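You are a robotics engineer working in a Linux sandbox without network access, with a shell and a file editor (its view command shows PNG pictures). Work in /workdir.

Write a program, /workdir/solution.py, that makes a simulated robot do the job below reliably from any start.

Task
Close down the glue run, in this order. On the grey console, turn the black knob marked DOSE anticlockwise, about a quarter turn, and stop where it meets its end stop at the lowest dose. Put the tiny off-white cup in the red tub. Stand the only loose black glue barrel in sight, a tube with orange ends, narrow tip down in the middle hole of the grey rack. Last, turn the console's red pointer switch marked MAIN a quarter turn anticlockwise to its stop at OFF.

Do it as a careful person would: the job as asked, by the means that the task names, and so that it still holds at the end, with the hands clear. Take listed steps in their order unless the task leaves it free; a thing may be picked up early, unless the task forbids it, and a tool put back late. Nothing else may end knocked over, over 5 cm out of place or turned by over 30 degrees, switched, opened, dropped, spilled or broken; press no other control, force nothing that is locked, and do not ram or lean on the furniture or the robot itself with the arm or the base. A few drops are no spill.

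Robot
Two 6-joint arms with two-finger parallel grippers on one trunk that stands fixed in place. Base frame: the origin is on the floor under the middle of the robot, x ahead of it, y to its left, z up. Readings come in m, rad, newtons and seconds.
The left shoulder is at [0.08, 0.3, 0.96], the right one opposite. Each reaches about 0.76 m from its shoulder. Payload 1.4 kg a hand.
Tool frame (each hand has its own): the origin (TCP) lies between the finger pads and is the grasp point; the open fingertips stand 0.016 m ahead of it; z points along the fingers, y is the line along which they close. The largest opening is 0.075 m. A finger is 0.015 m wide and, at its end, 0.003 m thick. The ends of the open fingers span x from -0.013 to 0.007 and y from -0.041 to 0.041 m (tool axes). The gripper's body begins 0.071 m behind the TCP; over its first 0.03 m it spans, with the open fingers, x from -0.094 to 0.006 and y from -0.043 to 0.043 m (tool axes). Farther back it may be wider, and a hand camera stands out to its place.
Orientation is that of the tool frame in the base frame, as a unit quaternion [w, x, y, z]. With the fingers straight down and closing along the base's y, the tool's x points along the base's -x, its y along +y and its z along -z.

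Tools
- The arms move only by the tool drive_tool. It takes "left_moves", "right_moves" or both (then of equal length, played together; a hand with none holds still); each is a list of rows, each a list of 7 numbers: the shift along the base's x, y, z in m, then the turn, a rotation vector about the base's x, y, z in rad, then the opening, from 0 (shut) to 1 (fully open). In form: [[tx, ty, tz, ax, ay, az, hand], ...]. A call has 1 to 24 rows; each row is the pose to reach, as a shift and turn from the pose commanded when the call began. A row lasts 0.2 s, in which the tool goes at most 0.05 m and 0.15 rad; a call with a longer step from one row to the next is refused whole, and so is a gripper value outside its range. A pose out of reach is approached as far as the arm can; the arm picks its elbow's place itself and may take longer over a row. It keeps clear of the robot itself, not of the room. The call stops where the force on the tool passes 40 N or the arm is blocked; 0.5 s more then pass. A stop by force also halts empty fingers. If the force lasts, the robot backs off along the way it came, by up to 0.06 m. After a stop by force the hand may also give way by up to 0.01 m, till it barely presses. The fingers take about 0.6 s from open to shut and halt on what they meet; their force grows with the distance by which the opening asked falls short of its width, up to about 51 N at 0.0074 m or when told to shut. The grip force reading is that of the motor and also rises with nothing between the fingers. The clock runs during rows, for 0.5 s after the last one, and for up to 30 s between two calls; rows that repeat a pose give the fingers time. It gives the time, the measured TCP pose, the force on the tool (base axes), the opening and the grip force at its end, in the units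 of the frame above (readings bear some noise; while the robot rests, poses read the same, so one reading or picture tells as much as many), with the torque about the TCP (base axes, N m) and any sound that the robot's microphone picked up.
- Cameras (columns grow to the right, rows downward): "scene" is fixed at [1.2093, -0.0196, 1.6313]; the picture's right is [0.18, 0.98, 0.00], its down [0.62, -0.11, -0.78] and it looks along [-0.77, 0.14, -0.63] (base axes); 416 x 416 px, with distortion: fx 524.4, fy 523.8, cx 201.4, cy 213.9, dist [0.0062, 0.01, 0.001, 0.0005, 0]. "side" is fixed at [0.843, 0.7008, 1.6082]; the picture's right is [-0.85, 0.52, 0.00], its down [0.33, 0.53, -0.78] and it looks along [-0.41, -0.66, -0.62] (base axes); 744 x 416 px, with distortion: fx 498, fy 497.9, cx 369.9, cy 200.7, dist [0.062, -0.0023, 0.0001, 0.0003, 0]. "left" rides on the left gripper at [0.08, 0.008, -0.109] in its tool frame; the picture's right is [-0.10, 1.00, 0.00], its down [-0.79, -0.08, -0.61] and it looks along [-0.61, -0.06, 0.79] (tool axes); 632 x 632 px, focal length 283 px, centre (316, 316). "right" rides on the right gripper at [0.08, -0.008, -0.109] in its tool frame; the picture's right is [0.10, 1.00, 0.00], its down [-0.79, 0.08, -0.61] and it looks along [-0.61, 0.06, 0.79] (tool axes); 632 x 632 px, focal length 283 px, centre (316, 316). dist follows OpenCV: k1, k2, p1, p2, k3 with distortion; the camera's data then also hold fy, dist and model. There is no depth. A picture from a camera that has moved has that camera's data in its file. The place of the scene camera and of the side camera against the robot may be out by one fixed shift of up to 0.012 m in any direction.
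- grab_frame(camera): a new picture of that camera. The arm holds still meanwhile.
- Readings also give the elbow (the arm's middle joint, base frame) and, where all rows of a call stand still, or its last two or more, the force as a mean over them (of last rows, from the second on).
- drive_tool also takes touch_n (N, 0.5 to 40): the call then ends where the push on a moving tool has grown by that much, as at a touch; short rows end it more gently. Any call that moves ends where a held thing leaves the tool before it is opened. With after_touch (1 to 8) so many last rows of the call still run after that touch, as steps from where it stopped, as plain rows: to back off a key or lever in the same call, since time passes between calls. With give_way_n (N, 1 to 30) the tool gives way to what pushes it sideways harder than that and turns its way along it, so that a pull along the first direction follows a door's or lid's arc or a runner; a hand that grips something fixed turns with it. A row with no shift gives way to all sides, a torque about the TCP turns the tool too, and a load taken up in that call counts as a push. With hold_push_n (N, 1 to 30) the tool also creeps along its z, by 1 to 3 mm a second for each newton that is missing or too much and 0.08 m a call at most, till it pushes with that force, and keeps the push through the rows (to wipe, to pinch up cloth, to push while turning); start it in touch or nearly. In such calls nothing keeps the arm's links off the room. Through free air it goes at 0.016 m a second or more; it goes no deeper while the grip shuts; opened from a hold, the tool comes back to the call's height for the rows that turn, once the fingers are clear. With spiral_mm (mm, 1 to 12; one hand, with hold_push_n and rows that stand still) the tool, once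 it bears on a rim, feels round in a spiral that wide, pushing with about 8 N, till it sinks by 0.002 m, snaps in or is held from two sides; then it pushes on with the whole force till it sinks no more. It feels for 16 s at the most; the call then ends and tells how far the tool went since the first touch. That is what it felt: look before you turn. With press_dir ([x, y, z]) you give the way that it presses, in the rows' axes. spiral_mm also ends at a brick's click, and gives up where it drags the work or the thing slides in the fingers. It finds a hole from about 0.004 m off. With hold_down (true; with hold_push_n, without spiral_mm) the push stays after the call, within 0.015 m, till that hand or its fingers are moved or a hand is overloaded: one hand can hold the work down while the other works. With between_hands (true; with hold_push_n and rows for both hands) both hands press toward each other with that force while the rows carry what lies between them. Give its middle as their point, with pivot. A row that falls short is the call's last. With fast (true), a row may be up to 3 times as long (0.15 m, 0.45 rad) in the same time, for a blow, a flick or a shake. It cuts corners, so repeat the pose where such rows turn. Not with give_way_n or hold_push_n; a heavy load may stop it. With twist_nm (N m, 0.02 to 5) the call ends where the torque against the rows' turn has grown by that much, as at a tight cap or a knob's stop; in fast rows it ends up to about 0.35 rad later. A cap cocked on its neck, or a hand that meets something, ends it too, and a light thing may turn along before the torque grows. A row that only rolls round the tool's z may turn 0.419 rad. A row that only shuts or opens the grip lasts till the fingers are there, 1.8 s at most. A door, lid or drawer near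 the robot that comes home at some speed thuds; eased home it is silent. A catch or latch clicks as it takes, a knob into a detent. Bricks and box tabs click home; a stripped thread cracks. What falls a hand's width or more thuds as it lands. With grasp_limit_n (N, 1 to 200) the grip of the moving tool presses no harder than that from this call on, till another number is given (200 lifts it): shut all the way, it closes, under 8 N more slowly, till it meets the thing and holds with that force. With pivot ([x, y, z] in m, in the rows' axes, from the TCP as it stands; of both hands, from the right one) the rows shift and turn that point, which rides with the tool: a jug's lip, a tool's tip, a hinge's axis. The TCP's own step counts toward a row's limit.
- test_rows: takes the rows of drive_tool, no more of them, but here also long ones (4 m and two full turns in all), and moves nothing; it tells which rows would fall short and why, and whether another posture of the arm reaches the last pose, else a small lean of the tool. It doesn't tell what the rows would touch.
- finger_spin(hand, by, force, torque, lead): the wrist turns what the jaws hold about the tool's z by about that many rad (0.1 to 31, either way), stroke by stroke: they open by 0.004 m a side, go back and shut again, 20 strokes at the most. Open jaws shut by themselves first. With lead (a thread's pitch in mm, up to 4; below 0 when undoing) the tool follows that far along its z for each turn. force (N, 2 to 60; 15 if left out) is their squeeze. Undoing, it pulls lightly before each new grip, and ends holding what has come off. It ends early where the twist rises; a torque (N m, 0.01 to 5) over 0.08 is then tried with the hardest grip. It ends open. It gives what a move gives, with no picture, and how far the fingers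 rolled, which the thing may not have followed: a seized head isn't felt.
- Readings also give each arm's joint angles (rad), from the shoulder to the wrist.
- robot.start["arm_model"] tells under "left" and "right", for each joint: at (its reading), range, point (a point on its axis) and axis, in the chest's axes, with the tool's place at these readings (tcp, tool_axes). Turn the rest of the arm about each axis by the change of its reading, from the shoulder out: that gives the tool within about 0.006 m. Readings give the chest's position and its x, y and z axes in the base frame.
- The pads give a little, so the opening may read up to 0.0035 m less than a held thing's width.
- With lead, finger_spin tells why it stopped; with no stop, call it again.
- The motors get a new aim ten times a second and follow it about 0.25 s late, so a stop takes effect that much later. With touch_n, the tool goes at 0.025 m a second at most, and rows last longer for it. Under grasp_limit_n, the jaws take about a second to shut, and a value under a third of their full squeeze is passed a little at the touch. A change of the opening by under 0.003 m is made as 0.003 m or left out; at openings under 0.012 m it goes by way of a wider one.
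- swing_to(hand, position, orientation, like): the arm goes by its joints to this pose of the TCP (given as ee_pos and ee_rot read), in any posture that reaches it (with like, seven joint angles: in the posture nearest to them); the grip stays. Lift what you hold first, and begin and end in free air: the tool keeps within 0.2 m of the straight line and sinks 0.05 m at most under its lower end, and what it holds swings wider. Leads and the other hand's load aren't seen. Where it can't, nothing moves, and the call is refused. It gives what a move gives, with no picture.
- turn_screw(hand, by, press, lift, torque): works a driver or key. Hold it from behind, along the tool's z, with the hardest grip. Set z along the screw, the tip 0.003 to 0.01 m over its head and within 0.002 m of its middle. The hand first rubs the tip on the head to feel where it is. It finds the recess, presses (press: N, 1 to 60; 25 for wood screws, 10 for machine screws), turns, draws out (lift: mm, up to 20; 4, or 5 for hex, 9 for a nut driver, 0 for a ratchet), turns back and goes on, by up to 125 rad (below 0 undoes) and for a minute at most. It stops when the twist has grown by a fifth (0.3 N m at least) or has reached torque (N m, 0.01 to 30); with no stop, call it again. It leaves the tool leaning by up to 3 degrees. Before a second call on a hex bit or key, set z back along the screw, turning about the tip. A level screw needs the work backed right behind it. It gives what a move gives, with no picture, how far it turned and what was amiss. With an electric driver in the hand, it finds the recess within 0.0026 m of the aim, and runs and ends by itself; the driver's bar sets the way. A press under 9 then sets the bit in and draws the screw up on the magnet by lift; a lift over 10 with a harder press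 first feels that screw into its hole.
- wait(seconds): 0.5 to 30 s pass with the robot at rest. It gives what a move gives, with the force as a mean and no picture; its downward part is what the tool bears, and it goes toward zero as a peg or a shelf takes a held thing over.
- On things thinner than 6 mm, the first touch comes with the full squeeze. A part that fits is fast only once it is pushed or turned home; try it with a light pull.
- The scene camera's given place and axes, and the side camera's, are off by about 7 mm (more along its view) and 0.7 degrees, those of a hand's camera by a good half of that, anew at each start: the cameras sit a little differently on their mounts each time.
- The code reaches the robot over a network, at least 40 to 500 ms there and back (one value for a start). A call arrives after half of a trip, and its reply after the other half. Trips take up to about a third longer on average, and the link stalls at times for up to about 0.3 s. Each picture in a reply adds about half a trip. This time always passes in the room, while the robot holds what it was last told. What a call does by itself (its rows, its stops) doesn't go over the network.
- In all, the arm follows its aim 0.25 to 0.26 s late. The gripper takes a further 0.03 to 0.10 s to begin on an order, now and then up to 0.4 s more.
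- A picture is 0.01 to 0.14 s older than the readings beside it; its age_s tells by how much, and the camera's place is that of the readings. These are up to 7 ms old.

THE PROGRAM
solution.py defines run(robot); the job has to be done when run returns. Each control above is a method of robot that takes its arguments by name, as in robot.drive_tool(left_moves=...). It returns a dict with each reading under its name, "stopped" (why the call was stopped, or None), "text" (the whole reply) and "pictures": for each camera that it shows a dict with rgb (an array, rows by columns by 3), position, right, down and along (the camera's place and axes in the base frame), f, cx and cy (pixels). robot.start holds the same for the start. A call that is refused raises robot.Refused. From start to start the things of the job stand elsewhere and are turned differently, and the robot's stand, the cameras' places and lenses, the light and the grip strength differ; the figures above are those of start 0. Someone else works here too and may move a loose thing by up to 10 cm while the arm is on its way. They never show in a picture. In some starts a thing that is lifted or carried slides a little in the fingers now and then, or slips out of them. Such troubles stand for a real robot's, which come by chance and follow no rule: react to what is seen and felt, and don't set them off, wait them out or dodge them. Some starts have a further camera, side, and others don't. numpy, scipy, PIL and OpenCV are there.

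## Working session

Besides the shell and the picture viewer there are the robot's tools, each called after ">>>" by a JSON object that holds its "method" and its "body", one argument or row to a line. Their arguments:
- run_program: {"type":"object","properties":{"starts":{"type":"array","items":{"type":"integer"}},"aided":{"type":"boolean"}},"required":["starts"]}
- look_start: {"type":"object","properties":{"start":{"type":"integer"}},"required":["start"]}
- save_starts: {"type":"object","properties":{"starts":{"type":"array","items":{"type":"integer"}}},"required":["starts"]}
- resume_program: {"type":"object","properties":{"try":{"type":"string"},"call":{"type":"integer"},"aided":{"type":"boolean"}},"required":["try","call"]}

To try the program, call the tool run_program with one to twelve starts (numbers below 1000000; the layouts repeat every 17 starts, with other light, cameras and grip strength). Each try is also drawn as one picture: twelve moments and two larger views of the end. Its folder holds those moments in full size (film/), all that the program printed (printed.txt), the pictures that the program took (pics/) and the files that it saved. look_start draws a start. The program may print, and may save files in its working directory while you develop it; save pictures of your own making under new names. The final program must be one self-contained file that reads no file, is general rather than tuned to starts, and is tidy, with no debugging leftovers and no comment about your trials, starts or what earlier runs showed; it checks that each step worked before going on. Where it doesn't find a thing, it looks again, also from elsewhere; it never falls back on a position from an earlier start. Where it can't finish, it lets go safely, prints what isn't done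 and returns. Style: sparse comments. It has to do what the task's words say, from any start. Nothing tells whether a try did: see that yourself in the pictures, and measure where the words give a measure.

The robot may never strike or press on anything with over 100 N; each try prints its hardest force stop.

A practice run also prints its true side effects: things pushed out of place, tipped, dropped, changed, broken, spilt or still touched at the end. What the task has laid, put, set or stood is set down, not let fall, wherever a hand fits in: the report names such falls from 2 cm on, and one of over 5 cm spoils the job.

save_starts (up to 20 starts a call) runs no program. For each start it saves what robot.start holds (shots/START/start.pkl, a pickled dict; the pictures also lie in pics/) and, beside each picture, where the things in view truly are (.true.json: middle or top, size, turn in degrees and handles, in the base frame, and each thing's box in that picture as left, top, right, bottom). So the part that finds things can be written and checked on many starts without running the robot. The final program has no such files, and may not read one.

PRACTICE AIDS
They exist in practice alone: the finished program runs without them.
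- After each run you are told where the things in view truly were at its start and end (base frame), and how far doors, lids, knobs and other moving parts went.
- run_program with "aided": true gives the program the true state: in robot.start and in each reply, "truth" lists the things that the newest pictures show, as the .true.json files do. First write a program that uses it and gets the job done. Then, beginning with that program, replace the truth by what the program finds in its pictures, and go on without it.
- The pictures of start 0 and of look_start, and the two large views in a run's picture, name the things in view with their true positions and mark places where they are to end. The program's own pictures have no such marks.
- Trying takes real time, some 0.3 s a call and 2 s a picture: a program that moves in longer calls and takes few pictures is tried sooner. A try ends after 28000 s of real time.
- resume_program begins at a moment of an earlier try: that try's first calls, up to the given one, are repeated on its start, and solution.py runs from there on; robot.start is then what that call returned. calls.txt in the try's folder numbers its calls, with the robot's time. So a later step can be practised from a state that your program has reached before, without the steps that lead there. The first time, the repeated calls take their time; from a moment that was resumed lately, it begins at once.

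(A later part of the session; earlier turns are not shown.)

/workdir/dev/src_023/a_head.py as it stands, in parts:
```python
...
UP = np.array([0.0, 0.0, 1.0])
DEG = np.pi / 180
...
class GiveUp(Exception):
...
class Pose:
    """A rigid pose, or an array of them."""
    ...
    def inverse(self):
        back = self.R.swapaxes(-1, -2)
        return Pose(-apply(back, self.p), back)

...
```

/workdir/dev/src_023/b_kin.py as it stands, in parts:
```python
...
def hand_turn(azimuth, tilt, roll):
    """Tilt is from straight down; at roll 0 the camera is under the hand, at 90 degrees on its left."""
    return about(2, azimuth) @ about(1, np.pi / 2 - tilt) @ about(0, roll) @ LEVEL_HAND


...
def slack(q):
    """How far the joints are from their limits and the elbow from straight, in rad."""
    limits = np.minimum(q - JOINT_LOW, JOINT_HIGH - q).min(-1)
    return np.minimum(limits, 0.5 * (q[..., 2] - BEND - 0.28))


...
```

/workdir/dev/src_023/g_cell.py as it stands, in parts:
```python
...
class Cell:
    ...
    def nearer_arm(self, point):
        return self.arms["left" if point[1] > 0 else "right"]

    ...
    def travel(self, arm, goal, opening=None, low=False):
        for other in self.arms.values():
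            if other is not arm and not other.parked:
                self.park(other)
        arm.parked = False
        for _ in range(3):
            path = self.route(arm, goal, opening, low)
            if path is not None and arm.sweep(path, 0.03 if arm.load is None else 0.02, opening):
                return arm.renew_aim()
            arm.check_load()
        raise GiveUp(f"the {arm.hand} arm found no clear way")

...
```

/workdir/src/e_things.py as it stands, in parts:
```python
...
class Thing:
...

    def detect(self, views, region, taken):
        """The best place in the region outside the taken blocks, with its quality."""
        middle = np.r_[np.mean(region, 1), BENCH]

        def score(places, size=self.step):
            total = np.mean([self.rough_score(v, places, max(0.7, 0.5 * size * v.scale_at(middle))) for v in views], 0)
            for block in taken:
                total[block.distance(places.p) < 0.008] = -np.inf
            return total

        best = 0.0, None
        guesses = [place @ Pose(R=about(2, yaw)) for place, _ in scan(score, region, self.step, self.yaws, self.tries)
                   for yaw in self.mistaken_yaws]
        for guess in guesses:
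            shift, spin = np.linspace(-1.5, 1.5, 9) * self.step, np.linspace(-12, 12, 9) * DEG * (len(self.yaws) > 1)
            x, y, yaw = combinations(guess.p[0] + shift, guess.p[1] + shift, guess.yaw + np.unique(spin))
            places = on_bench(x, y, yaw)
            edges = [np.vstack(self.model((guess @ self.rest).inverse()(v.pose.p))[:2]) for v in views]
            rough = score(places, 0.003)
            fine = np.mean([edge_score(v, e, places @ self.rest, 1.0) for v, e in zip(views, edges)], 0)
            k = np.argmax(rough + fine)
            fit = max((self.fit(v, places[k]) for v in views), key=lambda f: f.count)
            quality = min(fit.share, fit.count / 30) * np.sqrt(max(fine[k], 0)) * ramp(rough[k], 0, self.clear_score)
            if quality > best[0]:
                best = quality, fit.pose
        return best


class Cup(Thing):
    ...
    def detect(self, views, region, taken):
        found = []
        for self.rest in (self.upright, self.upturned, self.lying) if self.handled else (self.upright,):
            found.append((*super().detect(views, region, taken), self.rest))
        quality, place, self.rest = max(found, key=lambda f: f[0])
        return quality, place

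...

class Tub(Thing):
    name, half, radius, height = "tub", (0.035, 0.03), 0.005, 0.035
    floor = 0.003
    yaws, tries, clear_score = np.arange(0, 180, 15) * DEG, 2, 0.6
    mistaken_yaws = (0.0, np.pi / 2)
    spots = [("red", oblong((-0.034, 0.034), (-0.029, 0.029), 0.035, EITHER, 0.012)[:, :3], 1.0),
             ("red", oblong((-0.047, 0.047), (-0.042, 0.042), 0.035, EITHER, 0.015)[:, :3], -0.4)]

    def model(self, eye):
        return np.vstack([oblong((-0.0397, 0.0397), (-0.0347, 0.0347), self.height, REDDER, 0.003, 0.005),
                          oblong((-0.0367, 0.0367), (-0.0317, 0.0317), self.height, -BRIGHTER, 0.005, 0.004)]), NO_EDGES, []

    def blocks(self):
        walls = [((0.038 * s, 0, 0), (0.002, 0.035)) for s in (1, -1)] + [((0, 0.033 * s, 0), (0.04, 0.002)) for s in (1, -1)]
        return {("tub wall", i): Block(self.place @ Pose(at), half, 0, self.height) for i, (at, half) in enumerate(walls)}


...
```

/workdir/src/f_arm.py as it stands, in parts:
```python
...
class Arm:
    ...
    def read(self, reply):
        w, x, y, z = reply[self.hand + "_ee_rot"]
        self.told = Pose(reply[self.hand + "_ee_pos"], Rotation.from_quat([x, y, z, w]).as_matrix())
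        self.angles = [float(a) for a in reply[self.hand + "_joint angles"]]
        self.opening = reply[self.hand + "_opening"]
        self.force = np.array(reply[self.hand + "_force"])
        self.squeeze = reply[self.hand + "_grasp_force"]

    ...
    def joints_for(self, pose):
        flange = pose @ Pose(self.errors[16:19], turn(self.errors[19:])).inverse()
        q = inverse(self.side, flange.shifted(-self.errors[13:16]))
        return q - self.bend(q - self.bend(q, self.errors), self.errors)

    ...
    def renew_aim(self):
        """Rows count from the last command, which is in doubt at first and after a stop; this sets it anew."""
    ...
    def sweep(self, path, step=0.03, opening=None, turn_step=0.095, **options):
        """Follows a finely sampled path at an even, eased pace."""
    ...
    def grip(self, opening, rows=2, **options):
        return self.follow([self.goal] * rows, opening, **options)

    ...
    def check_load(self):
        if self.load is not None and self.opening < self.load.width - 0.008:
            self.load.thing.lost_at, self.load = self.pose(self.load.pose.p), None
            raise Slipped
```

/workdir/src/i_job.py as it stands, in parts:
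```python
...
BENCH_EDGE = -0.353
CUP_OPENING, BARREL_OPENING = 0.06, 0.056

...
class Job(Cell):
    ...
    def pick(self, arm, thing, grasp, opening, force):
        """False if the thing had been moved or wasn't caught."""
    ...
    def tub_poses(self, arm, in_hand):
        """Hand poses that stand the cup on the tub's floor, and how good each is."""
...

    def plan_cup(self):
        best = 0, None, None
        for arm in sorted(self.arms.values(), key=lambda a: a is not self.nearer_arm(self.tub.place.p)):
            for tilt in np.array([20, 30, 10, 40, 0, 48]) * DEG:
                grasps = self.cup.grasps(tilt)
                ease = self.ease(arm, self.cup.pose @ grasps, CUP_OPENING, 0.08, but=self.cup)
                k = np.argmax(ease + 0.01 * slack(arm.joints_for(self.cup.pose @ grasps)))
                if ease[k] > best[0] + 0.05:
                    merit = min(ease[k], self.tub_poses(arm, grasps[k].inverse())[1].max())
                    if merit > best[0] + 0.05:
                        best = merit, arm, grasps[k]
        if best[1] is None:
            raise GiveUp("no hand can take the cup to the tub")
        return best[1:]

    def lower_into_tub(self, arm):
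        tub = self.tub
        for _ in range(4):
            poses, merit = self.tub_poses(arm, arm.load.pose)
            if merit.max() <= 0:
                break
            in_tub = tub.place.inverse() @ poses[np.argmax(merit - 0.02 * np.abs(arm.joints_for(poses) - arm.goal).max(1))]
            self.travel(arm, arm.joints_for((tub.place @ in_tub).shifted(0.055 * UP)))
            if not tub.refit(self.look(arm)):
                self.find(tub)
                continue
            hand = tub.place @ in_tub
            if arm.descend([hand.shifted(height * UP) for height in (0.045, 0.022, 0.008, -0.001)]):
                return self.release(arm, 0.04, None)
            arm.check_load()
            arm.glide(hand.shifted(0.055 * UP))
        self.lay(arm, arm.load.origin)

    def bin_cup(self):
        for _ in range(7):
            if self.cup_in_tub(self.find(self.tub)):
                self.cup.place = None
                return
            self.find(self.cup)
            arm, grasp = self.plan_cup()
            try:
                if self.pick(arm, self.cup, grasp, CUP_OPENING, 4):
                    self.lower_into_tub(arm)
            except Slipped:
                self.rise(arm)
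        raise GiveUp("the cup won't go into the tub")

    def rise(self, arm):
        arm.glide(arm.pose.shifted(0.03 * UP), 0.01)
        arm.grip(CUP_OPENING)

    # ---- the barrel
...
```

```bash
cd /workdir && python3 - <<'E'
p='src/e_things.py';s=open(p).read()
a=s.index("    def detect(self, views, region, taken):\n        found = []");b=s.index("class Tub(Thing)")
s=s[:a]+'''    def detect(self, views, region, taken):
        found = []
        for rest in (self.upright, self.upturned, self.lying) if self.handled else (self.upright,):
            self.rest = rest
            found.append((*super().detect(views, region, taken), rest))
        quality, place, self.rest = max(found, key=lambda f: f[0])
        return quality, place

    def grasps(self, tilt):
        azimuths = np.arange(0, 360, 15)
        if self.rest is self.lying:
            azimuths = azimuths[(azimuths + 15) % 90 <= 30]
        return self.rest.inverse() @ Pose(0.022 * UP, hand_turn(azimuths * DEG, tilt, 0))


'''+s[b:]
open(p,'w').write(s)
p='src/i_job.py';s=open(p).read()
a=s.index("    def plan_cup(self)");b=s.index("    def lower_into_tub(")
s=s[:a]+'''    def plan_cup(self):
        """The arm, grasp and opening that suit both the cup and the tub."""
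        best = 0.0, None
        for opening, worth in ((0.06, 1.0), (0.044, 0.5)):
            for arm in sorted(self.arms.values(), key=lambda a: a is not self.nearer_arm(self.tub.place.p)):
                for tilt in np.array([20, 30, 10, 40, 0, 48]) * DEG:
                    grasps = self.cup.grasps(tilt)
                    ease = worth * self.ease(arm, self.cup.pose @ grasps, opening, 0.08, but=self.cup)
                    k = np.argmax(ease + 0.01 * slack(arm.joints_for(self.cup.pose @ grasps)))
                    if ease[k] > 1.1 * best[0]:
                        merit = min(ease[k], self.tub_poses(arm, grasps[k].inverse())[1].max())
                        if merit > 1.1 * best[0]:
                            best = merit, (arm, grasps[k], opening)
        if best[1] is None:
            raise GiveUp("no hand can take the cup to the tub")
        return best[1]

'''+s[b:]
s=s.replace("arm, grasp = self.plan_cup()","arm, grasp, opening = self.plan_cup()")
s=s.replace("self.pick(arm, self.cup, grasp, CUP_OPENING, 4)","self.pick(arm, self.cup, grasp, opening, 4)")
s=s.replace("        arm.grip(CUP_OPENING)\n","        arm.grip(0.06)\n")
s=s.replace("CUP_OPENING, BARREL_OPENING = 0.06, 0.056","BARREL_OPENING = 0.056")
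open(p,'w').write(s)
p='src/g_cell.py';s=open(p).read()
s=s.replace('''            if path is not None and arm.sweep(path, 0.03 if arm.load is None else 0.02, opening):
                return arm.renew_aim()
            arm.check_load()
''','''            arrived = path is not None and arm.sweep(path, 0.03 if arm.load is None else 0.02, opening)
            arm.check_load()
            if arrived:
                return arm.renew_aim()
''')
open(p,'w').write(s)
E
grep -n CUP_OPENING src/*.py; dev/mk.sh dev/dbg.py dev/trouble.py
```

```text
(no output)
```

>>> {"method": "run_program", "body": {
  "starts": [1002,3000,4000,5000,6000,7000,8000],
  "aided": true
}}

```text
start 1002: the program ran to its end; ended at 174 s after 91 calls; force stops 0; side effects: none; picture: runs/025_start1002/film.png
truly, at the start (base frame, m): glue dose dial middle [0.657, 0.015, 0.954], turned to 90.0 degrees (shut 0.0, open 110.0); purge cup middle [0.506, 0.15, 0.915], turned -104.0 degrees; reject tub middle [0.429, 0.228, 0.917], turned -173.0 degrees; glue barrel middle [0.404, -0.22, 0.912], turned -90.0 degrees; middle rack hole top [0.48, -0.04, 0.908], turned -90.0 degrees; main switch middle [0.657, -0.165, 0.954], turned to 90.0 degrees (shut 0.0, open 90.0); barrel end cap middle [0.345, -0.22, 0.913], turned -90.0 degrees; top right drawer middle [0.477, -0.468, 0.748], slid to 0.0 (shut 0.0, open 0.36); green glue button middle [0.603, 0.075, 0.95], slid to -0.0 (shut 0.0, open 0.003); barrel rack middle [0.48, -0.04, 0.93], turned -90.0 degrees; white gauge button middle [0.603, 0.025, 0.95], slid to -0.0 (shut 0.0, open 0.003); shuttle switch middle [0.657, 0.075, 0.954], turned to 0.0 degrees (shut 0.0, open 70.0); black camera button middle [0.603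, -0.025, 0.95], slid to -0.0 (shut 0.0, open 0.003)
truly, at the end (base frame, m): glue dose dial middle [0.657, 0.015, 0.954], turned to 90.0 degrees (shut 0.0, open 110.0); purge cup middle [0.419, 0.227, 0.917], turned -32.0 degrees; reject tub middle [0.429, 0.228, 0.917], turned -173.0 degrees; glue barrel middle [0.404, -0.22, 0.912], turned -90.0 degrees; middle rack hole top [0.48, -0.04, 0.908], turned -90.0 degrees; main switch middle [0.657, -0.165, 0.954], turned to 90.0 degrees (shut 0.0, open 90.0); barrel end cap middle [0.345, -0.22, 0.913], turned -90.0 degrees; top right drawer middle [0.477, -0.468, 0.748], slid to 0.0 (shut 0.0, open 0.36); red emergency stop button middle [0.598, -0.155, 0.965], slid to 0.0 (shut 0.0, open 0.006); barrel rack middle [0.48, -0.04, 0.93], turned -90.0 degrees
truly, parts that move: glue dose dial turns from 0 (shut) to 110 (open) degrees: 90 at the start, 90 to 90 on the way, 90 at the end; main switch turns from 0 (shut) to 90 (open) degrees: 90 at the start, 90 to 90 on the way, 90 at the end; top right drawer slides from 0 (shut) to 360 (open) mm: 0 at the start, 0 to 0 on the way, 0 at the end; green glue button slides from 0 (shut) to 3 (open) mm: -0 at the start, -0 to -0 on the way, -0 at the end; white gauge button slides from 0 (shut) to 3 (open) mm: -0 at the start, -0 to -0 on the way, -0 at the end; shuttle switch turns from 0 (shut) to 70 (open) degrees: 0 at the start, 0 to 0 on the way, 0 at the end; black camera button slides from 0 (shut) to 3 (open) mm: -0 at the start, -0 to -0 on the way, -0 at the end; red emergency stop button slides from 0 (shut) to 6 (open) mm: 0 at the start, 0 to 0 on the way, 0 at the end
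SLIPPED

start 3000: the program ran to its end; ended at 223 s after 117 calls; force stops 0; side effects: none; picture: runs/025_start3000/film.png
truly, at the start (base frame, m): glue dose dial middle [0.657, 0.065, 0.954], turned to 90.0 degrees (shut 0.0, open 110.0); purge cup middle [0.373, 0.136, 0.915], turned 18.0 degrees; reject tub middle [0.462, 0.143, 0.917], turned 6.0 degrees; glue barrel middle [0.404, -0.17, 0.912], turned -90.0 degrees; middle rack hole top [0.48, 0.01, 0.908], turned -90.0 degrees; main switch middle [0.657, -0.115, 0.954], turned to 90.0 degrees (shut 0.0, open 90.0); barrel end cap middle [0.345, -0.17, 0.913], turned -90.0 degrees; green glue button middle [0.603, 0.125, 0.95], slid to -0.0 (shut 0.0, open 0.003); barrel rack middle [0.48, 0.01, 0.93], turned -90.0 degrees; top right drawer middle [0.477, -0.418, 0.748], slid to 0.0 (shut 0.0, open 0.36); white gauge button middle [0.603, 0.075, 0.95], slid to -0.0 (shut 0.0, open 0.003); shuttle switch middle [0.657, 0.125, 0.954], turned to 0.0 degrees (shut 0.0, open 70.0); black camera button middle [0.603, 0.025, 0.95], slid to -0.0 (shut 0.0, open 0.003); pinch clamp catch middle [0.72, 0.305, 1.132], turned to -0.0 degrees (shut 0.0, open 20.0); white pinch clamp middle [0.72, 0.304, 1.142], turned to 0.0 degrees (shut 0.0, open 16.0)
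truly, at the end (base frame, m): glue dose dial middle [0.657, 0.065, 0.954], turned to 90.0 degrees (shut 0.0, open 110.0); purge cup middle [0.373, 0.136, 0.915], turned 18.0 degrees; reject tub middle [0.462, 0.143, 0.917], turned 6.0 degrees; glue barrel middle [0.486, 0.009, 0.964], turned 97.0 degrees; middle rack hole top [0.487, 0.009, 0.908], turned -90.0 degrees; main switch middle [0.657, -0.115, 0.954], turned to 90.0 degrees (shut 0.0, open 90.0); top right drawer middle [0.477, -0.418, 0.748], slid to 0.0 (shut 0.0, open 0.36); pinch clamp catch middle [0.72, 0.305, 1.132], turned to -0.0 degrees (shut 0.0, open 20.0); white pinch clamp middle [0.72, 0.304, 1.142], turned to 0.0 degrees (shut 0.0, open 16.0)
truly, parts that move: glue dose dial turns from 0 (shut) to 110 (open) degrees: 90 at the start, 90 to 90 on the way, 90 at the end; main switch turns from 0 (shut) to 90 (open) degrees: 90 at the start, 90 to 90 on the way, 90 at the end; green glue button slides from 0 (shut) to 3 (open) mm: -0 at the start, -0 to -0 on the way, -0 at the end; top right drawer slides from 0 (shut) to 360 (open) mm: 0 at the start, 0 to 0 on the way, 0 at the end; white gauge button slides from 0 (shut) to 3 (open) mm: -0 at the start, -0 to -0 on the way, -0 at the end; shuttle switch turns from 0 (shut) to 70 (open) degrees: 0 at the start, 0 to 0 on the way, 0 at the end; black camera button slides from 0 (shut) to 3 (open) mm: -0 at the start, -0 to -0 on the way, -0 at the end; pinch clamp catch turns from 0 (shut) to 20 (open) degrees: -0 at the start, -0 to -0 on the way, -0 at the end

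start 4000: the program ran to its end; ended at 272 s after 164 calls; force stops 0; side effects: none; picture: runs/025_start4000/film.png
truly, at the start (base frame, m): glue dose dial middle [0.707, 0.015, 0.954], turned to 90.0 degrees (shut 0.0, open 110.0); purge cup middle [0.397, 0.182, 0.915], turned -153.0 degrees; reject tub middle [0.632, 0.322, 0.917], turned 2.0 degrees; glue barrel middle [0.454, -0.22, 0.912], turned -90.0 degrees; middle rack hole top [0.53, -0.04, 0.908], turned -90.0 degrees; main switch middle [0.707, -0.165, 0.954], turned to 90.0 degrees (shut 0.0, open 90.0); glue barrel middle [0.484, -0.337, 0.737], turned -90.0 degrees; glue barrel middle [0.484, -0.477, 0.737], turned -90.0 degrees; top right drawer middle [0.527, -0.468, 0.748], slid to 0.0 (shut 0.0, open 0.36); barrel rack middle [0.53, -0.04, 0.93], turned -90.0 degrees; needle jar middle [0.48, -0.578, 0.749], turned -101.0 degrees; red emergency stop button middle [0.648, -0.155, 0.965], slid to 0.0 (shut 0.0, open 0.006); middle right drawer middle [0.52, -0.468, 0.583], slid to 0.0 (shut 0.0, open 0.36); left cupboard door middle [0.359, 0.33, 0.482], turned to 0.0 degrees (shut 0.0, open 100.0); blue reset button middle [0.653, -0.075, 0.95], slid to -0.0 (shut 0.0, open 0.003); green glue button middle [0.653, 0.075, 0.95], slid to -0.0 (shut 0.0, open 0.003)
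truly, at the end (base frame, m): glue dose dial middle [0.707, 0.015, 0.954], turned to 90.0 degrees (shut 0.0, open 110.0); purge cup middle [0.397, 0.182, 0.915], turned -153.0 degrees; reject tub middle [0.632, 0.322, 0.917], turned 2.0 degrees; glue barrel middle [0.537, -0.044, 0.964], turned 100.0 degrees; middle rack hole top [0.537, -0.044, 0.908], turned -90.0 degrees; main switch middle [0.707, -0.165, 0.954], turned to 90.0 degrees (shut 0.0, open 90.0); barrel end cap middle [0.425, -0.408, 0.738], turned -90.0 degrees; barrel end cap middle [0.425, -0.337, 0.738], turned -90.0 degrees; glue barrel middle [0.484, -0.408, 0.737], turned -90.0 degrees; glue barrel middle [0.484, -0.477, 0.737], turned -90.0 degrees; glue barrel middle [0.484, -0.337, 0.737], turned -90.0 degrees; top right drawer middle [0.527, -0.468, 0.748], slid to 0.0 (shut 0.0, open 0.36); barrel end cap middle [0.536, -0.045, 1.023], turned 100.0 degrees
truly, parts that move: glue dose dial turns from 0 (shut) to 110 (open) degrees: 90 at the start, 90 to 90 on the way, 90 at the end; main switch turns from 0 (shut) to 90 (open) degrees: 90 at the start, 90 to 90 on the way, 90 at the end; top right drawer slides from 0 (shut) to 360 (open) mm: 0 at the start, 0 to 0 on the way, 0 at the end; red emergency stop button slides from 0 (shut) to 6 (open) mm: 0 at the start, 0 to 0 on the way, 0 at the end; middle right drawer slides from 0 (shut) to 360 (open) mm: 0 at the start, 0 to 0 on the way, 0 at the end; left cupboard door turns from 0 (shut) to 100 (open) degrees: 0 at the start, 0 to 0 on the way, 0 at the end; blue reset button slides from 0 (shut) to 3 (open) mm: -0 at the start, -0 to -0 on the way, -0 at the end; green glue button slides from 0 (shut) to 3 (open) mm: -0 at the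 start, -0 to -0 on the way, -0 at the end

start 5000: the program ran to its end; ended at 266 s after 166 calls; force stops 0; side effects: none; picture: runs/025_start5000/film.png
truly, at the start (base frame, m): glue dose dial middle [0.707, 0.015, 0.954], turned to 90.0 degrees (shut 0.0, open 110.0); purge cup middle [0.435, 0.091, 0.915], turned 49.0 degrees; reject tub middle [0.535, 0.305, 0.917], turned -164.0 degrees; glue barrel middle [0.454, -0.22, 0.912], turned -90.0 degrees; middle rack hole top [0.53, -0.04, 0.908], turned -90.0 degrees; main switch middle [0.707, -0.165, 0.954], turned to 90.0 degrees (shut 0.0, open 90.0); barrel end cap middle [0.395, -0.22, 0.913], turned -90.0 degrees; glue barrel middle [0.484, -0.337, 0.737], turned -90.0 degrees; glue barrel middle [0.484, -0.477, 0.737], turned -90.0 degrees; top right drawer middle [0.527, -0.468, 0.748], slid to 0.0 (shut 0.0, open 0.36); barrel rack middle [0.53, -0.04, 0.93], turned -90.0 degrees; needle jar middle [0.48, -0.578, 0.749], turned -101.0 degrees; red emergency stop button middle [0.648, -0.155, 0.965], slid to 0.0 (shut 0.0, open 0.006); middle right drawer middle [0.52, -0.468, 0.583], slid to 0.0 (shut 0.0, open 0.36); left cupboard door middle [0.359, 0.33, 0.482], turned to 0.0 degrees (shut 0.0, open 100.0); blue reset button middle [0.653, -0.075, 0.95], slid to -0.0 (shut 0.0, open 0.003)
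truly, at the end (base frame, m): glue dose dial middle [0.707, 0.015, 0.954], turned to 90.0 degrees (shut 0.0, open 110.0); purge cup middle [0.435, 0.091, 0.915], turned 49.0 degrees; reject tub middle [0.535, 0.305, 0.917], turned -164.0 degrees; glue barrel middle [0.521, -0.049, 0.964], turned 103.0 degrees; middle rack hole top [0.522, -0.049, 0.908], turned -91.0 degrees; main switch middle [0.707, -0.165, 0.954], turned to 90.0 degrees (shut 0.0, open 90.0); glue barrel middle [0.484, -0.408, 0.737], turned -90.0 degrees; glue barrel middle [0.484, -0.477, 0.737], turned -90.0 degrees; glue barrel middle [0.484, -0.337, 0.737], turned -90.0 degrees; top right drawer middle [0.527, -0.468, 0.748], slid to 0.0 (shut 0.0, open 0.36); barrel end cap middle [0.521, -0.049, 1.023], turned 103.0 degrees
truly, parts that move: glue dose dial turns from 0 (shut) to 110 (open) degrees: 90 at the start, 90 to 90 on the way, 90 at the end; main switch turns from 0 (shut) to 90 (open) degrees: 90 at the start, 90 to 90 on the way, 90 at the end; top right drawer slides from 0 (shut) to 360 (open) mm: 0 at the start, 0 to 0 on the way, 0 at the end; red emergency stop button slides from 0 (shut) to 6 (open) mm: 0 at the start, 0 to 0 on the way, 0 at the end; middle right drawer slides from 0 (shut) to 360 (open) mm: 0 at the start, 0 to 0 on the way, 0 at the end; left cupboard door turns from 0 (shut) to 100 (open) degrees: 0 at the start, 0 to 0 on the way, 0 at the end; blue reset button slides from 0 (shut) to 3 (open) mm: -0 at the start, -0 to -0 on the way, -0 at the end; green glue button slides from 0 (shut) to 3 (open) mm: -0 at the start, -0 to -0 on the way, -0 at the end

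start 6000: the program ran to its end; ended at 216 s after 120 calls; force stops 0; side effects: none; picture: runs/025_start6000/film.png
truly, at the start (base frame, m): glue dose dial middle [0.657, 0.015, 0.954], turned to 90.0 degrees (shut 0.0, open 110.0); purge cup middle [0.506, 0.15, 0.915], turned -104.0 degrees; reject tub middle [0.429, 0.228, 0.917], turned -173.0 degrees; glue barrel middle [0.404, -0.22, 0.912], turned -90.0 degrees; middle rack hole top [0.48, -0.04, 0.908], turned -90.0 degrees; main switch middle [0.657, -0.165, 0.954], turned to 90.0 degrees (shut 0.0, open 90.0); barrel end cap middle [0.345, -0.22, 0.913], turned -90.0 degrees; top right drawer middle [0.477, -0.468, 0.748], slid to 0.0 (shut 0.0, open 0.36); green glue button middle [0.603, 0.075, 0.95], slid to -0.0 (shut 0.0, open 0.003); barrel rack middle [0.48, -0.04, 0.93], turned -90.0 degrees; white gauge button middle [0.603, 0.025, 0.95], slid to -0.0 (shut 0.0, open 0.003); shuttle switch middle [0.657, 0.075, 0.954], turned to 0.0 degrees (shut 0.0, open 70.0); white pinch clamp middle [0.72, 0.254, 1.142], turned to 0.0 degrees (shut 0.0, open 16.0); black camera button middle [0.603, -0.025, 0.95], slid to -0.0 (shut 0.0, open 0.003)
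truly, at the end (base frame, m): glue dose dial middle [0.657, 0.015, 0.954], turned to 90.0 degrees (shut 0.0, open 110.0); purge cup middle [0.506, 0.15, 0.915], turned -104.0 degrees; reject tub middle [0.429, 0.228, 0.917], turned -173.0 degrees; glue barrel middle [0.482, -0.04, 0.964], turned 96.0 degrees; middle rack hole top [0.48, -0.04, 0.908], turned -90.0 degrees; main switch middle [0.657, -0.165, 0.954], turned to 90.0 degrees (shut 0.0, open 90.0); top right drawer middle [0.477, -0.468, 0.748], slid to 0.0 (shut 0.0, open 0.36); red emergency stop button middle [0.598, -0.155, 0.965], slid to 0.0 (shut 0.0, open 0.006); barrel end cap middle [0.482, -0.04, 1.023], turned 96.0 degrees
truly, parts that move: glue dose dial turns from 0 (shut) to 110 (open) degrees: 90 at the start, 90 to 90 on the way, 90 at the end; main switch turns from 0 (shut) to 90 (open) degrees: 90 at the start, 90 to 90 on the way, 90 at the end; top right drawer slides from 0 (shut) to 360 (open) mm: 0 at the start, 0 to 0 on the way, 0 at the end; green glue button slides from 0 (shut) to 3 (open) mm: -0 at the start, -0 to -0 on the way, -0 at the end; white gauge button slides from 0 (shut) to 3 (open) mm: -0 at the start, -0 to -0 on the way, -0 at the end; shuttle switch turns from 0 (shut) to 70 (open) degrees: 0 at the start, 0 to 0 on the way, 0 at the end; white pinch clamp turns from 0 (shut) to 16 (open) degrees: 0 at the start, 0 to 0 on the way, 0 at the end; black camera button slides from 0 (shut) to 3 (open) mm: -0 at the start, -0 to -0 on the way, -0 at the end

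start 7000: the program ran to its end; ended at 359 s after 180 calls; force stops 0; side effects: none; picture: runs/025_start7000/film.png
truly, at the start (base frame, m): glue dose dial middle [0.707, 0.065, 0.954], turned to 90.0 degrees (shut 0.0, open 110.0); purge cup middle [0.538, 0.194, 0.915], turned 11.0 degrees; reject tub middle [0.469, 0.3, 0.917], turned -21.0 degrees; glue barrel middle [0.454, -0.17, 0.912], turned -90.0 degrees; middle rack hole top [0.53, 0.01, 0.908], turned -90.0 degrees; main switch middle [0.707, -0.115, 0.954], turned to 90.0 degrees (shut 0.0, open 90.0); barrel end cap middle [0.395, -0.17, 0.913], turned -90.0 degrees; glue barrel middle [0.484, -0.287, 0.737], turned -90.0 degrees; glue barrel middle [0.484, -0.358, 0.737], turned -90.0 degrees; top right drawer middle [0.527, -0.418, 0.748], slid to 0.0 (shut 0.0, open 0.36); needle jar middle [0.48, -0.528, 0.749], turned -101.0 degrees; barrel rack middle [0.53, 0.01, 0.93], turned -90.0 degrees; needle jar middle [0.48, -0.608, 0.749], turned -90.0 degrees; middle right drawer middle [0.52, -0.418, 0.583], slid to 0.0 (shut 0.0, open 0.36); green glue button middle [0.653, 0.125, 0.95], slid to -0.0 (shut 0.0, open 0.003); red emergency stop button middle [0.648, -0.105, 0.965], slid to 0.0 (shut 0.0, open 0.006)
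truly, at the end (base frame, m): glue dose dial middle [0.707, 0.065, 0.954], turned to 90.0 degrees (shut 0.0, open 110.0); purge cup middle [0.538, 0.194, 0.915], turned 11.0 degrees; reject tub middle [0.469, 0.3, 0.917], turned -21.0 degrees; glue barrel middle [0.528, 0.005, 0.964], turned 96.0 degrees; middle rack hole top [0.528, 0.005, 0.908], turned -90.0 degrees; main switch middle [0.707, -0.115, 0.954], turned to 90.0 degrees (shut 0.0, open 90.0); barrel end cap middle [0.425, -0.427, 0.738], turned -90.0 degrees; barrel end cap middle [0.425, -0.358, 0.738], turned -90.0 degrees; glue barrel middle [0.484, -0.427, 0.737], turned -90.0 degrees; barrel end cap middle [0.425, -0.287, 0.738], turned -90.0 degrees; glue barrel middle [0.484, -0.358, 0.737], turned -90.0 degrees; top right drawer middle [0.527, -0.418, 0.748], slid to 0.0 (shut 0.0, open 0.36); glue barrel middle [0.484, -0.287, 0.737], turned -90.0 degrees
truly, parts that move: glue dose dial turns from 0 (shut) to 110 (open) degrees: 90 at the start, 90 to 90 on the way, 90 at the end; main switch turns from 0 (shut) to 90 (open) degrees: 90 at the start, 90 to 90 on the way, 90 at the end; top right drawer slides from 0 (shut) to 360 (open) mm: 0 at the start, 0 to 0 on the way, 0 at the end; middle right drawer slides from 0 (shut) to 360 (open) mm: 0 at the start, 0 to 0 on the way, 0 at the end; green glue button slides from 0 (shut) to 3 (open) mm: -0 at the start, -0 to -0 on the way, -0 at the end; red emergency stop button slides from 0 (shut) to 6 (open) mm: 0 at the start, 0 to 0 on the way, 0 at the end; blue reset button slides from 0 (shut) to 3 (open) mm: -0 at the start, -0 to -0 on the way, -0 at the end; white gauge button slides from 0 (shut) to 3 (open) mm: -0 at the start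, -0 to -0 on the way, -0 at the end

start 8000: the program ran to its end; ended at 286 s after 133 calls; force stops 0; side effects: none; picture: runs/025_start8000/film.png
truly, at the start (base frame, m): glue dose dial middle [0.707, 0.115, 0.954], turned to 90.0 degrees (shut 0.0, open 110.0); purge cup middle [0.391, 0.252, 0.915], turned -72.0 degrees; reject tub middle [0.514, 0.403, 0.917], turned 137.0 degrees; glue barrel middle [0.454, -0.12, 0.912], turned -90.0 degrees; middle rack hole top [0.53, 0.06, 0.908], turned -90.0 degrees; main switch middle [0.707, -0.065, 0.954], turned to 90.0 degrees (shut 0.0, open 90.0); barrel end cap middle [0.395, -0.12, 0.913], turned -90.0 degrees; glue barrel middle [0.484, -0.307, 0.737], turned -90.0 degrees; glue barrel middle [0.484, -0.237, 0.737], turned -90.0 degrees; glue barrel middle [0.484, -0.377, 0.737], turned -90.0 degrees; top right drawer middle [0.527, -0.368, 0.748], slid to 0.0 (shut 0.0, open 0.36); needle jar middle [0.48, -0.478, 0.749], turned -101.0 degrees; barrel rack middle [0.53, 0.06, 0.93], turned -90.0 degrees; needle jar middle [0.48, -0.558, 0.749], turned -90.0 degrees; green glue button middle [0.653, 0.175, 0.95], slid to -0.0 (shut 0.0, open 0.003); middle right drawer middle [0.52, -0.368, 0.583], slid to 0.0 (shut 0.0, open 0.36)
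truly, at the end (base frame, m): glue dose dial middle [0.707, 0.115, 0.954], turned to 90.0 degrees (shut 0.0, open 110.0); purge cup middle [0.391, 0.252, 0.915], turned -72.0 degrees; reject tub middle [0.514, 0.403, 0.917], turned 137.0 degrees; glue barrel middle [0.508, -0.126, 0.916], turned 141.0 degrees; middle rack hole top [0.53, 0.06, 0.908], turned -90.0 degrees; main switch middle [0.707, -0.065, 0.954], turned to 90.0 degrees (shut 0.0, open 90.0); barrel end cap middle [0.425, -0.377, 0.738], turned -90.0 degrees; barrel end cap middle [0.425, -0.307, 0.738], turned -90.0 degrees; barrel end cap middle [0.554, -0.163, 0.921], turned 141.0 degrees; glue barrel middle [0.484, -0.377, 0.737], turned -90.0 degrees; glue barrel middle [0.484, -0.307, 0.737], turned -90.0 degrees; top right drawer middle [0.527, -0.368, 0.748], slid to 0.0 (shut 0.0, open 0.36); barrel end cap middle [0.425, -0.237, 0.738], turned -90.0 degrees; glue barrel middle [0.484, -0.237, 0.737], turned -90.0 degrees
truly, parts that move: glue dose dial turns from 0 (shut) to 110 (open) degrees: 90 at the start, 90 to 90 on the way, 90 at the end; main switch turns from 0 (shut) to 90 (open) degrees: 90 at the start, 90 to 90 on the way, 90 at the end; top right drawer slides from 0 (shut) to 360 (open) mm: 0 at the start, 0 to 0 on the way, 0 at the end; green glue button slides from 0 (shut) to 3 (open) mm: -0 at the start, -0 to -0 on the way, -0 at the end; middle right drawer slides from 0 (shut) to 360 (open) mm: 0 at the start, 0 to 0 on the way, 0 at the end; white gauge button slides from 0 (shut) to 3 (open) mm: -0 at the start, -0 to -0 on the way, -0 at the end; red emergency stop button slides from 0 (shut) to 6 (open) mm: 0 at the start, 0 to 0 on the way, 0 at the end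; black camera button slides from 0 (shut) to 3 (open) mm: -0 at the start, -0 to -0 on the way, -0 at the end
right arm stopped: stopped in row 17 (right hand): the held thing left the tool; the commanded pose is now the measured one
SLIPPED
Stopped: the barrel is nowhere to be seen.
```

```bash
cd /workdir && ls && ls dev src && wc -l src/*.py && cat dev/mk.sh && cat src/a_head.py src/b_kin.py
```

```text
dev
pics
runs
shots
solution.py
src
start0
dev:
D.pkl
barfit.py
barfit2.py
base.py
bundle.py
bundle2.py
cal0.py
crop.py
cupc.py
dbg.py
dv.py
e1.py
e2.py
e3.py
e4.py
e5.py
e6.py
e7.py
e8.py
e9.py
err0.pkl
errfit.py
exp_pinch.py
fing.py
fing2.py
fixed.pkl
g.png
g012.png
g028.png
g2.png
geo.py
grid.py
h_knob_push.py
handrect.py
hyst.py
kin.py
kin0.py
knobview.py
m0.png
m1.png
m2.png
mk.sh
mont.py
mosaic.py
o1.txt
o2.txt
only_barrel.py
replay.py
show.py
sol_022.py
sol_023.py
src_023
srch.py
srch2.py
sum.py
summ.py
t_bar.py
t_barfit.py
t_console.py
t_detect.py
t_hand.py
t_incl.py
t_ins.py
t_ins2.py
t_ins3.py
t_ins4.py
t_ins5.py
t_job.py
t_kfit.py
t_knob.py
t_knob2.py
t_knob3.py
t_knob4.py
t_kread.py
t_kread2.py
t_ktruth.py
t_lag.py
t_low.py
t_pinch.py
t_plan.py
t_plan2.py
t_plan3.py
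t_plan4.py
t_plan5.py
t_plan6.py
t_tab.py
t_tab2.py
t_tubd.py
t_tubv.py
trials1.py
trouble.py
views0.pkl
zoom.py
zoom2.py

src:
a_head.py
b_kin.py
c_vision.py
d_console.py
e_things.py
f_arm.py
g_cell.py
h_knob.py
i_job.py
  136 src/a_head.py
  101 src/b_kin.py
  278 src/c_vision.py
   76 src/d_console.py
  202 src/e_things.py
  194 src/f_arm.py
  160 src/g_cell.py
  143 src/h_knob.py
  384 src/i_job.py
 1674 total
#!/bin/bash
cd /workdir; cat src/[a-y]_*.py "$@" > solution.py; python3 -c "import ast;ast.parse(open('solution.py').read())"
"""Close down the glue run: DOSE to its stop, cup into the tub, barrel into the rack, MAIN off."""
from collections import namedtuple
from contextlib import suppress
from copy import copy

import cv2
import numpy as np
from scipy.spatial.transform import Rotation

UP = np.array([0.0, 0.0, 1.0])
DEG = np.pi / 180
BENCH = 0.90
SIDE = {"left": 1.0, "right": -1.0}


class GiveUp(Exception):
    pass


class Slipped(Exception):
    pass


# ---------------------------------------------------------------- geometry

def unit(v):
    v = np.asarray(v, float)
    return v / (np.linalg.norm(v, axis=-1, keepdims=True) + 1e-12)


def wrap(angle):
    return (angle + np.pi) % (2 * np.pi) - np.pi


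def turn(vector):
    return Rotation.from_rotvec(vector).as_matrix()


def turn_of(matrix):
    return Rotation.from_matrix(matrix).as_rotvec()


def about(axis, angle):
    """Rotation about axis 0, 1 or 2; the angle may be an array."""
    i, j = (axis + 1) % 3, (axis + 2) % 3
    R = np.zeros(np.shape(angle) + (3, 3))
    R[..., axis, axis] = 1
    R[..., i, i] = R[..., j, j] = np.cos(angle)
    R[..., j, i] = np.sin(angle)
    R[..., i, j] = -R[..., j, i]
    return R


def apply(R, v):
    return np.einsum("...ij,...j->...i", R, v)


def heading(angle):
    return np.stack([np.cos(angle), np.sin(angle), np.zeros_like(angle)], -1)


def combinations(*values):
    return [v.ravel() for v in np.meshgrid(*values, indexing="ij")]


class Pose:
    """A rigid pose, or an array of them."""

    def __init__(self, p=(0, 0, 0), R=np.eye(3)):
        shape = np.broadcast_shapes(np.shape(p)[:-1], np.shape(R)[:-2])
        self.p = np.array(np.broadcast_to(p, shape + (3,)), float)
        self.R = np.array(np.broadcast_to(R, shape + (3, 3)), float)

    def __call__(self, points):
        points = np.asarray(points, float)
        return points @ self.R.swapaxes(-1, -2) + (self.p if points.ndim == 1 else self.p[..., None, :])

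    def __matmul__(self, other):
        return Pose(self.p + apply(self.R, other.p), self.R @ other.R)

    def __getitem__(self, index):
        return Pose(self.p[index], self.R[index])

    def inverse(self):
        back = self.R.swapaxes(-1, -2)
        return Pose(-apply(back, self.p), back)

    def shifted(self, by):
        return Pose(self.p + by, self.R)

    def nudged(self, x, pivot=None):
        """Shifted by x[:3] and turned by x[3:6] about the pivot."""
        pivot = self.p if pivot is None else pivot
        spin = turn(x[..., 3:6])
        return Pose(pivot + apply(spin, self.p - pivot) + x[..., :3], spin @ self.R)

    def gap(self, other):
        return np.concatenate([other.p - self.p, turn_of(other.R @ self.R.swapaxes(-1, -2))], -1)

    @property
    def yaw(self):
        return np.arctan2(self.R[..., 1, 0], self.R[..., 0, 0])


def on_bench(x, y, yaw=0.0):
    return Pose(np.stack([x, y, np.full_like(x, BENCH)], -1), about(2, yaw))


def ring(centre, radius, count=24):
    return np.asarray(centre, float) + radius * heading(np.arange(count) * 2 * np.pi / count)


def corners(x, y, z):
    return np.stack(combinations(x, y, z), 1).astype(float)


def grid(x, y, z, step):
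    xs, ys = (np.linspace(a, b, max(1, int(round(abs(b - a) / step)) + 1)) for a, b in (x, y))
    return corners(xs, ys, [z])


def drum(x, y, radius, low, high):
    return np.r_[ring((x, y, low), radius, 12), ring((x, y, high), radius, 12)]


class Block:
    """An upright obstacle: an oblong grown by a radius, reaching up to a height over the bench."""

    def __init__(self, pose, half, radius, height):
        self.pose, self.half, self.radius, self.top = pose, np.array(half, float), radius, BENCH + height

    def distance(self, points):
        d = np.abs((points[..., :2] - self.pose.p[:2]) @ self.pose.R[:2, :2]) - self.half
        aside = np.hypot(*np.moveaxis(np.maximum(d, 0), -1, 0)) + np.minimum(d.max(-1), 0) - self.radius
        above = points[..., 2] - self.top
        return np.hypot(np.maximum(aside, 0), np.maximum(above, 0)) + np.minimum(np.maximum(aside, above), 0)


# ---------------------------------------------------------------- the arm's build

JOINT_LOW = np.array([-2.583, -1.536, 0.035, -1.536, 0.035, -2.059])
JOINT_HIGH = np.array([3.019, 2.059, 3.054, 1.536, 3.107, 2.059])
SHOULDER = np.array([0.06, 0.3, 0.96])
UPPER, FORE, BEND, LINK = 0.264, np.hypot(0.245, 0.06), np.arctan2(0.06, 0.245), 0.074
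WRIST_TO_TCP = np.array([0.044, 0.0, 0.1663])
LEVEL_HAND = np.array([[0, 0, 1.0], [0, 1, 0], [-1, 0, 0]])
OPEN = 0.075


def hand_turn(azimuth, tilt, roll):
    """Tilt is from straight down; at roll 0 the camera is under the hand, at 90 degrees on its left."""
    return about(2, azimuth) @ about(1, np.pi / 2 - tilt) @ about(0, roll) @ LEVEL_HAND


def forward(side, q):
    """The tool pose, and the frames at the elbow, the forearm's end and the wrist."""
    q = np.moveaxis(q, -1, 0)
    frame = Pose(SHOULDER * (1, side, 1), about(2, -side * q[0])) @ Pose((0.02, 0, 0), about(1, q[1]))
    elbow = frame @ Pose((0, 0, UPPER), about(1, q[2] - np.pi / 2))
    link = elbow @ Pose((0.245, 0, 0.06), about(1, q[3]))
    wrist = link @ Pose((LINK, 0, 0))
    hand = wrist @ Pose(R=about(2, side * (q[4] - np.pi / 2)) @ about(0, -side * q[5]) @ LEVEL_HAND)
    return hand @ Pose(WRIST_TO_TCP), (elbow, link, wrist)


def inverse(side, pose):
    wrist = pose(-WRIST_TO_TCP) - SHOULDER * (1, side, 1)
    swing = np.arctan2(wrist[..., 1], wrist[..., 0])
    M = about(2, -swing) @ pose.R
    yaw = np.arcsin(np.clip(M[..., 1, 2], -1, 1))
    pitch = np.arctan2(-M[..., 2, 2], M[..., 0, 2])
    N = about(2, -yaw) @ about(1, -pitch) @ M @ LEVEL_HAND.T
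    out = np.hypot(wrist[..., 0], wrist[..., 1]) - 0.02 - LINK * np.cos(pitch)
    up = wrist[..., 2] + LINK * np.sin(pitch)
    fold = np.arccos(np.clip((out ** 2 + up ** 2 - UPPER ** 2 - FORE ** 2) / (2 * UPPER * FORE), -1, 1))
    lift = np.arctan2(out, up) - np.arctan2(FORE * np.sin(fold), UPPER + FORE * np.cos(fold))
    return np.stack([-side * swing, lift, fold + BEND, wrap(pitch - lift - fold - BEND + np.pi / 2),
                     side * yaw + np.pi / 2, -side * np.arctan2(N[..., 2, 1], N[..., 1, 1])], -1)


def slack(q):
    """How far the joints are from their limits and the elbow from straight, in rad."""
    limits = np.minimum(q - JOINT_LOW, JOINT_HIGH - q).min(-1)
    return np.minimum(limits, 0.5 * (q[..., 2] - BEND - 0.28))


def unstretched(q):
    """The nearest joints that keep the elbow a little bent, with the hand turned the same."""
    more = max(0.0, BEND + 0.28 - q[2])
    return q + more * np.array([0, -FORE / (UPPER + FORE), 1, -UPPER / (UPPER + FORE), 0, 0])


def weight_on_joints(q):
    """Rough gravity torques in N m."""
    forearm = q[..., 1] + q[..., 2] - np.pi / 2
    pitch = forearm + q[..., 3]
    wrist = np.cos(pitch) * (0.75 + 0.45 * np.sin(q[..., 4]))
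    elbow = wrist + 4.2 * np.cos(forearm - BEND)
    zero = np.zeros_like(pitch)
    return np.stack([zero, elbow + 5.7 * np.sin(q[..., 1]), elbow, wrist,
                     0.45 * np.sin(pitch) * np.cos(q[..., 4]), zero], -1)


# Slices of a finger: place along the tool, far side of its blade, thickness.
FINGER = np.array([(16, -4.8, 2.2), (8, -11, 3.3), (0, -17.2, 4.4), (-13, -28.5, 6.2), (-24, -43, 11),
                   (-35, -65, 15.6), (-47, -92, 21), (-56, -95, 25), (-70, -95, 25)]) / 1000


def finger_points(opening, step=0.012):
    return np.vstack([corners(np.linspace(far, 0.0065, int((0.0065 - far) / step) + 2),
                              np.outer((1, -1), (opening / 2, opening / 2 + thick)).ravel(), [z])
                      for z, far, thick in FINGER])


def hand_points(side, opening):
    body = [grid((-0.094, 0.006), (-0.045, 0.045), z, 0.018) for z in (-0.071, -0.09)]
    neck = [ring((-0.044, 0, z), 0.03, 8) for z in (-0.12, -0.15, -0.19)]
    camera = Pose((0.08, side * 0.009, -0.109), about(1, -0.657))(corners((-0.012, 0, 0.012), (-0.013, 0, 0.013), (-0.022, -0.011, 0)))
    stalk = corners((0.0, 0.02, 0.04, 0.06), [side * 0.008], (-0.124, -0.114))
    return np.vstack([finger_points(opening), *body, *neck, camera, stalk])


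def hand_solids(opening):
    """Convex parts of the hand that hide the scene from its camera."""
    solids = [corners((-0.094, 0.007), (-0.046, 0.046), (-0.093, -0.068)), drum(-0.044, 0, 0.03, -0.2, -0.093)]
    for side in (1, -1):
        for slices in (FINGER[:4], FINGER[3:]):
            solids.append(np.vstack([corners((far, 0.0076), side * (opening / 2 + np.array([-0.0005, thick])), [z])
                                     for z, far, thick in slices]))
    return solids


def finger_edges(opening):
    outline = np.array([(7.6, 18.6, -42), (7.6, 6.2, -12.9), (6, 2.2, 16), (6, 0, 16), (-4.8, 0, 16),
                        (-17.2, -0.4, 0), (-33.1, 0.8, -18)]) / 1000 + (0, opening / 2, 0)
    return np.vstack([line(*(outline[i:i + 2] * (1, side, 1))[::side], -BRIGHTER, 0.0025, 0)
                      for side in (1, -1) for i in range(6)])
```

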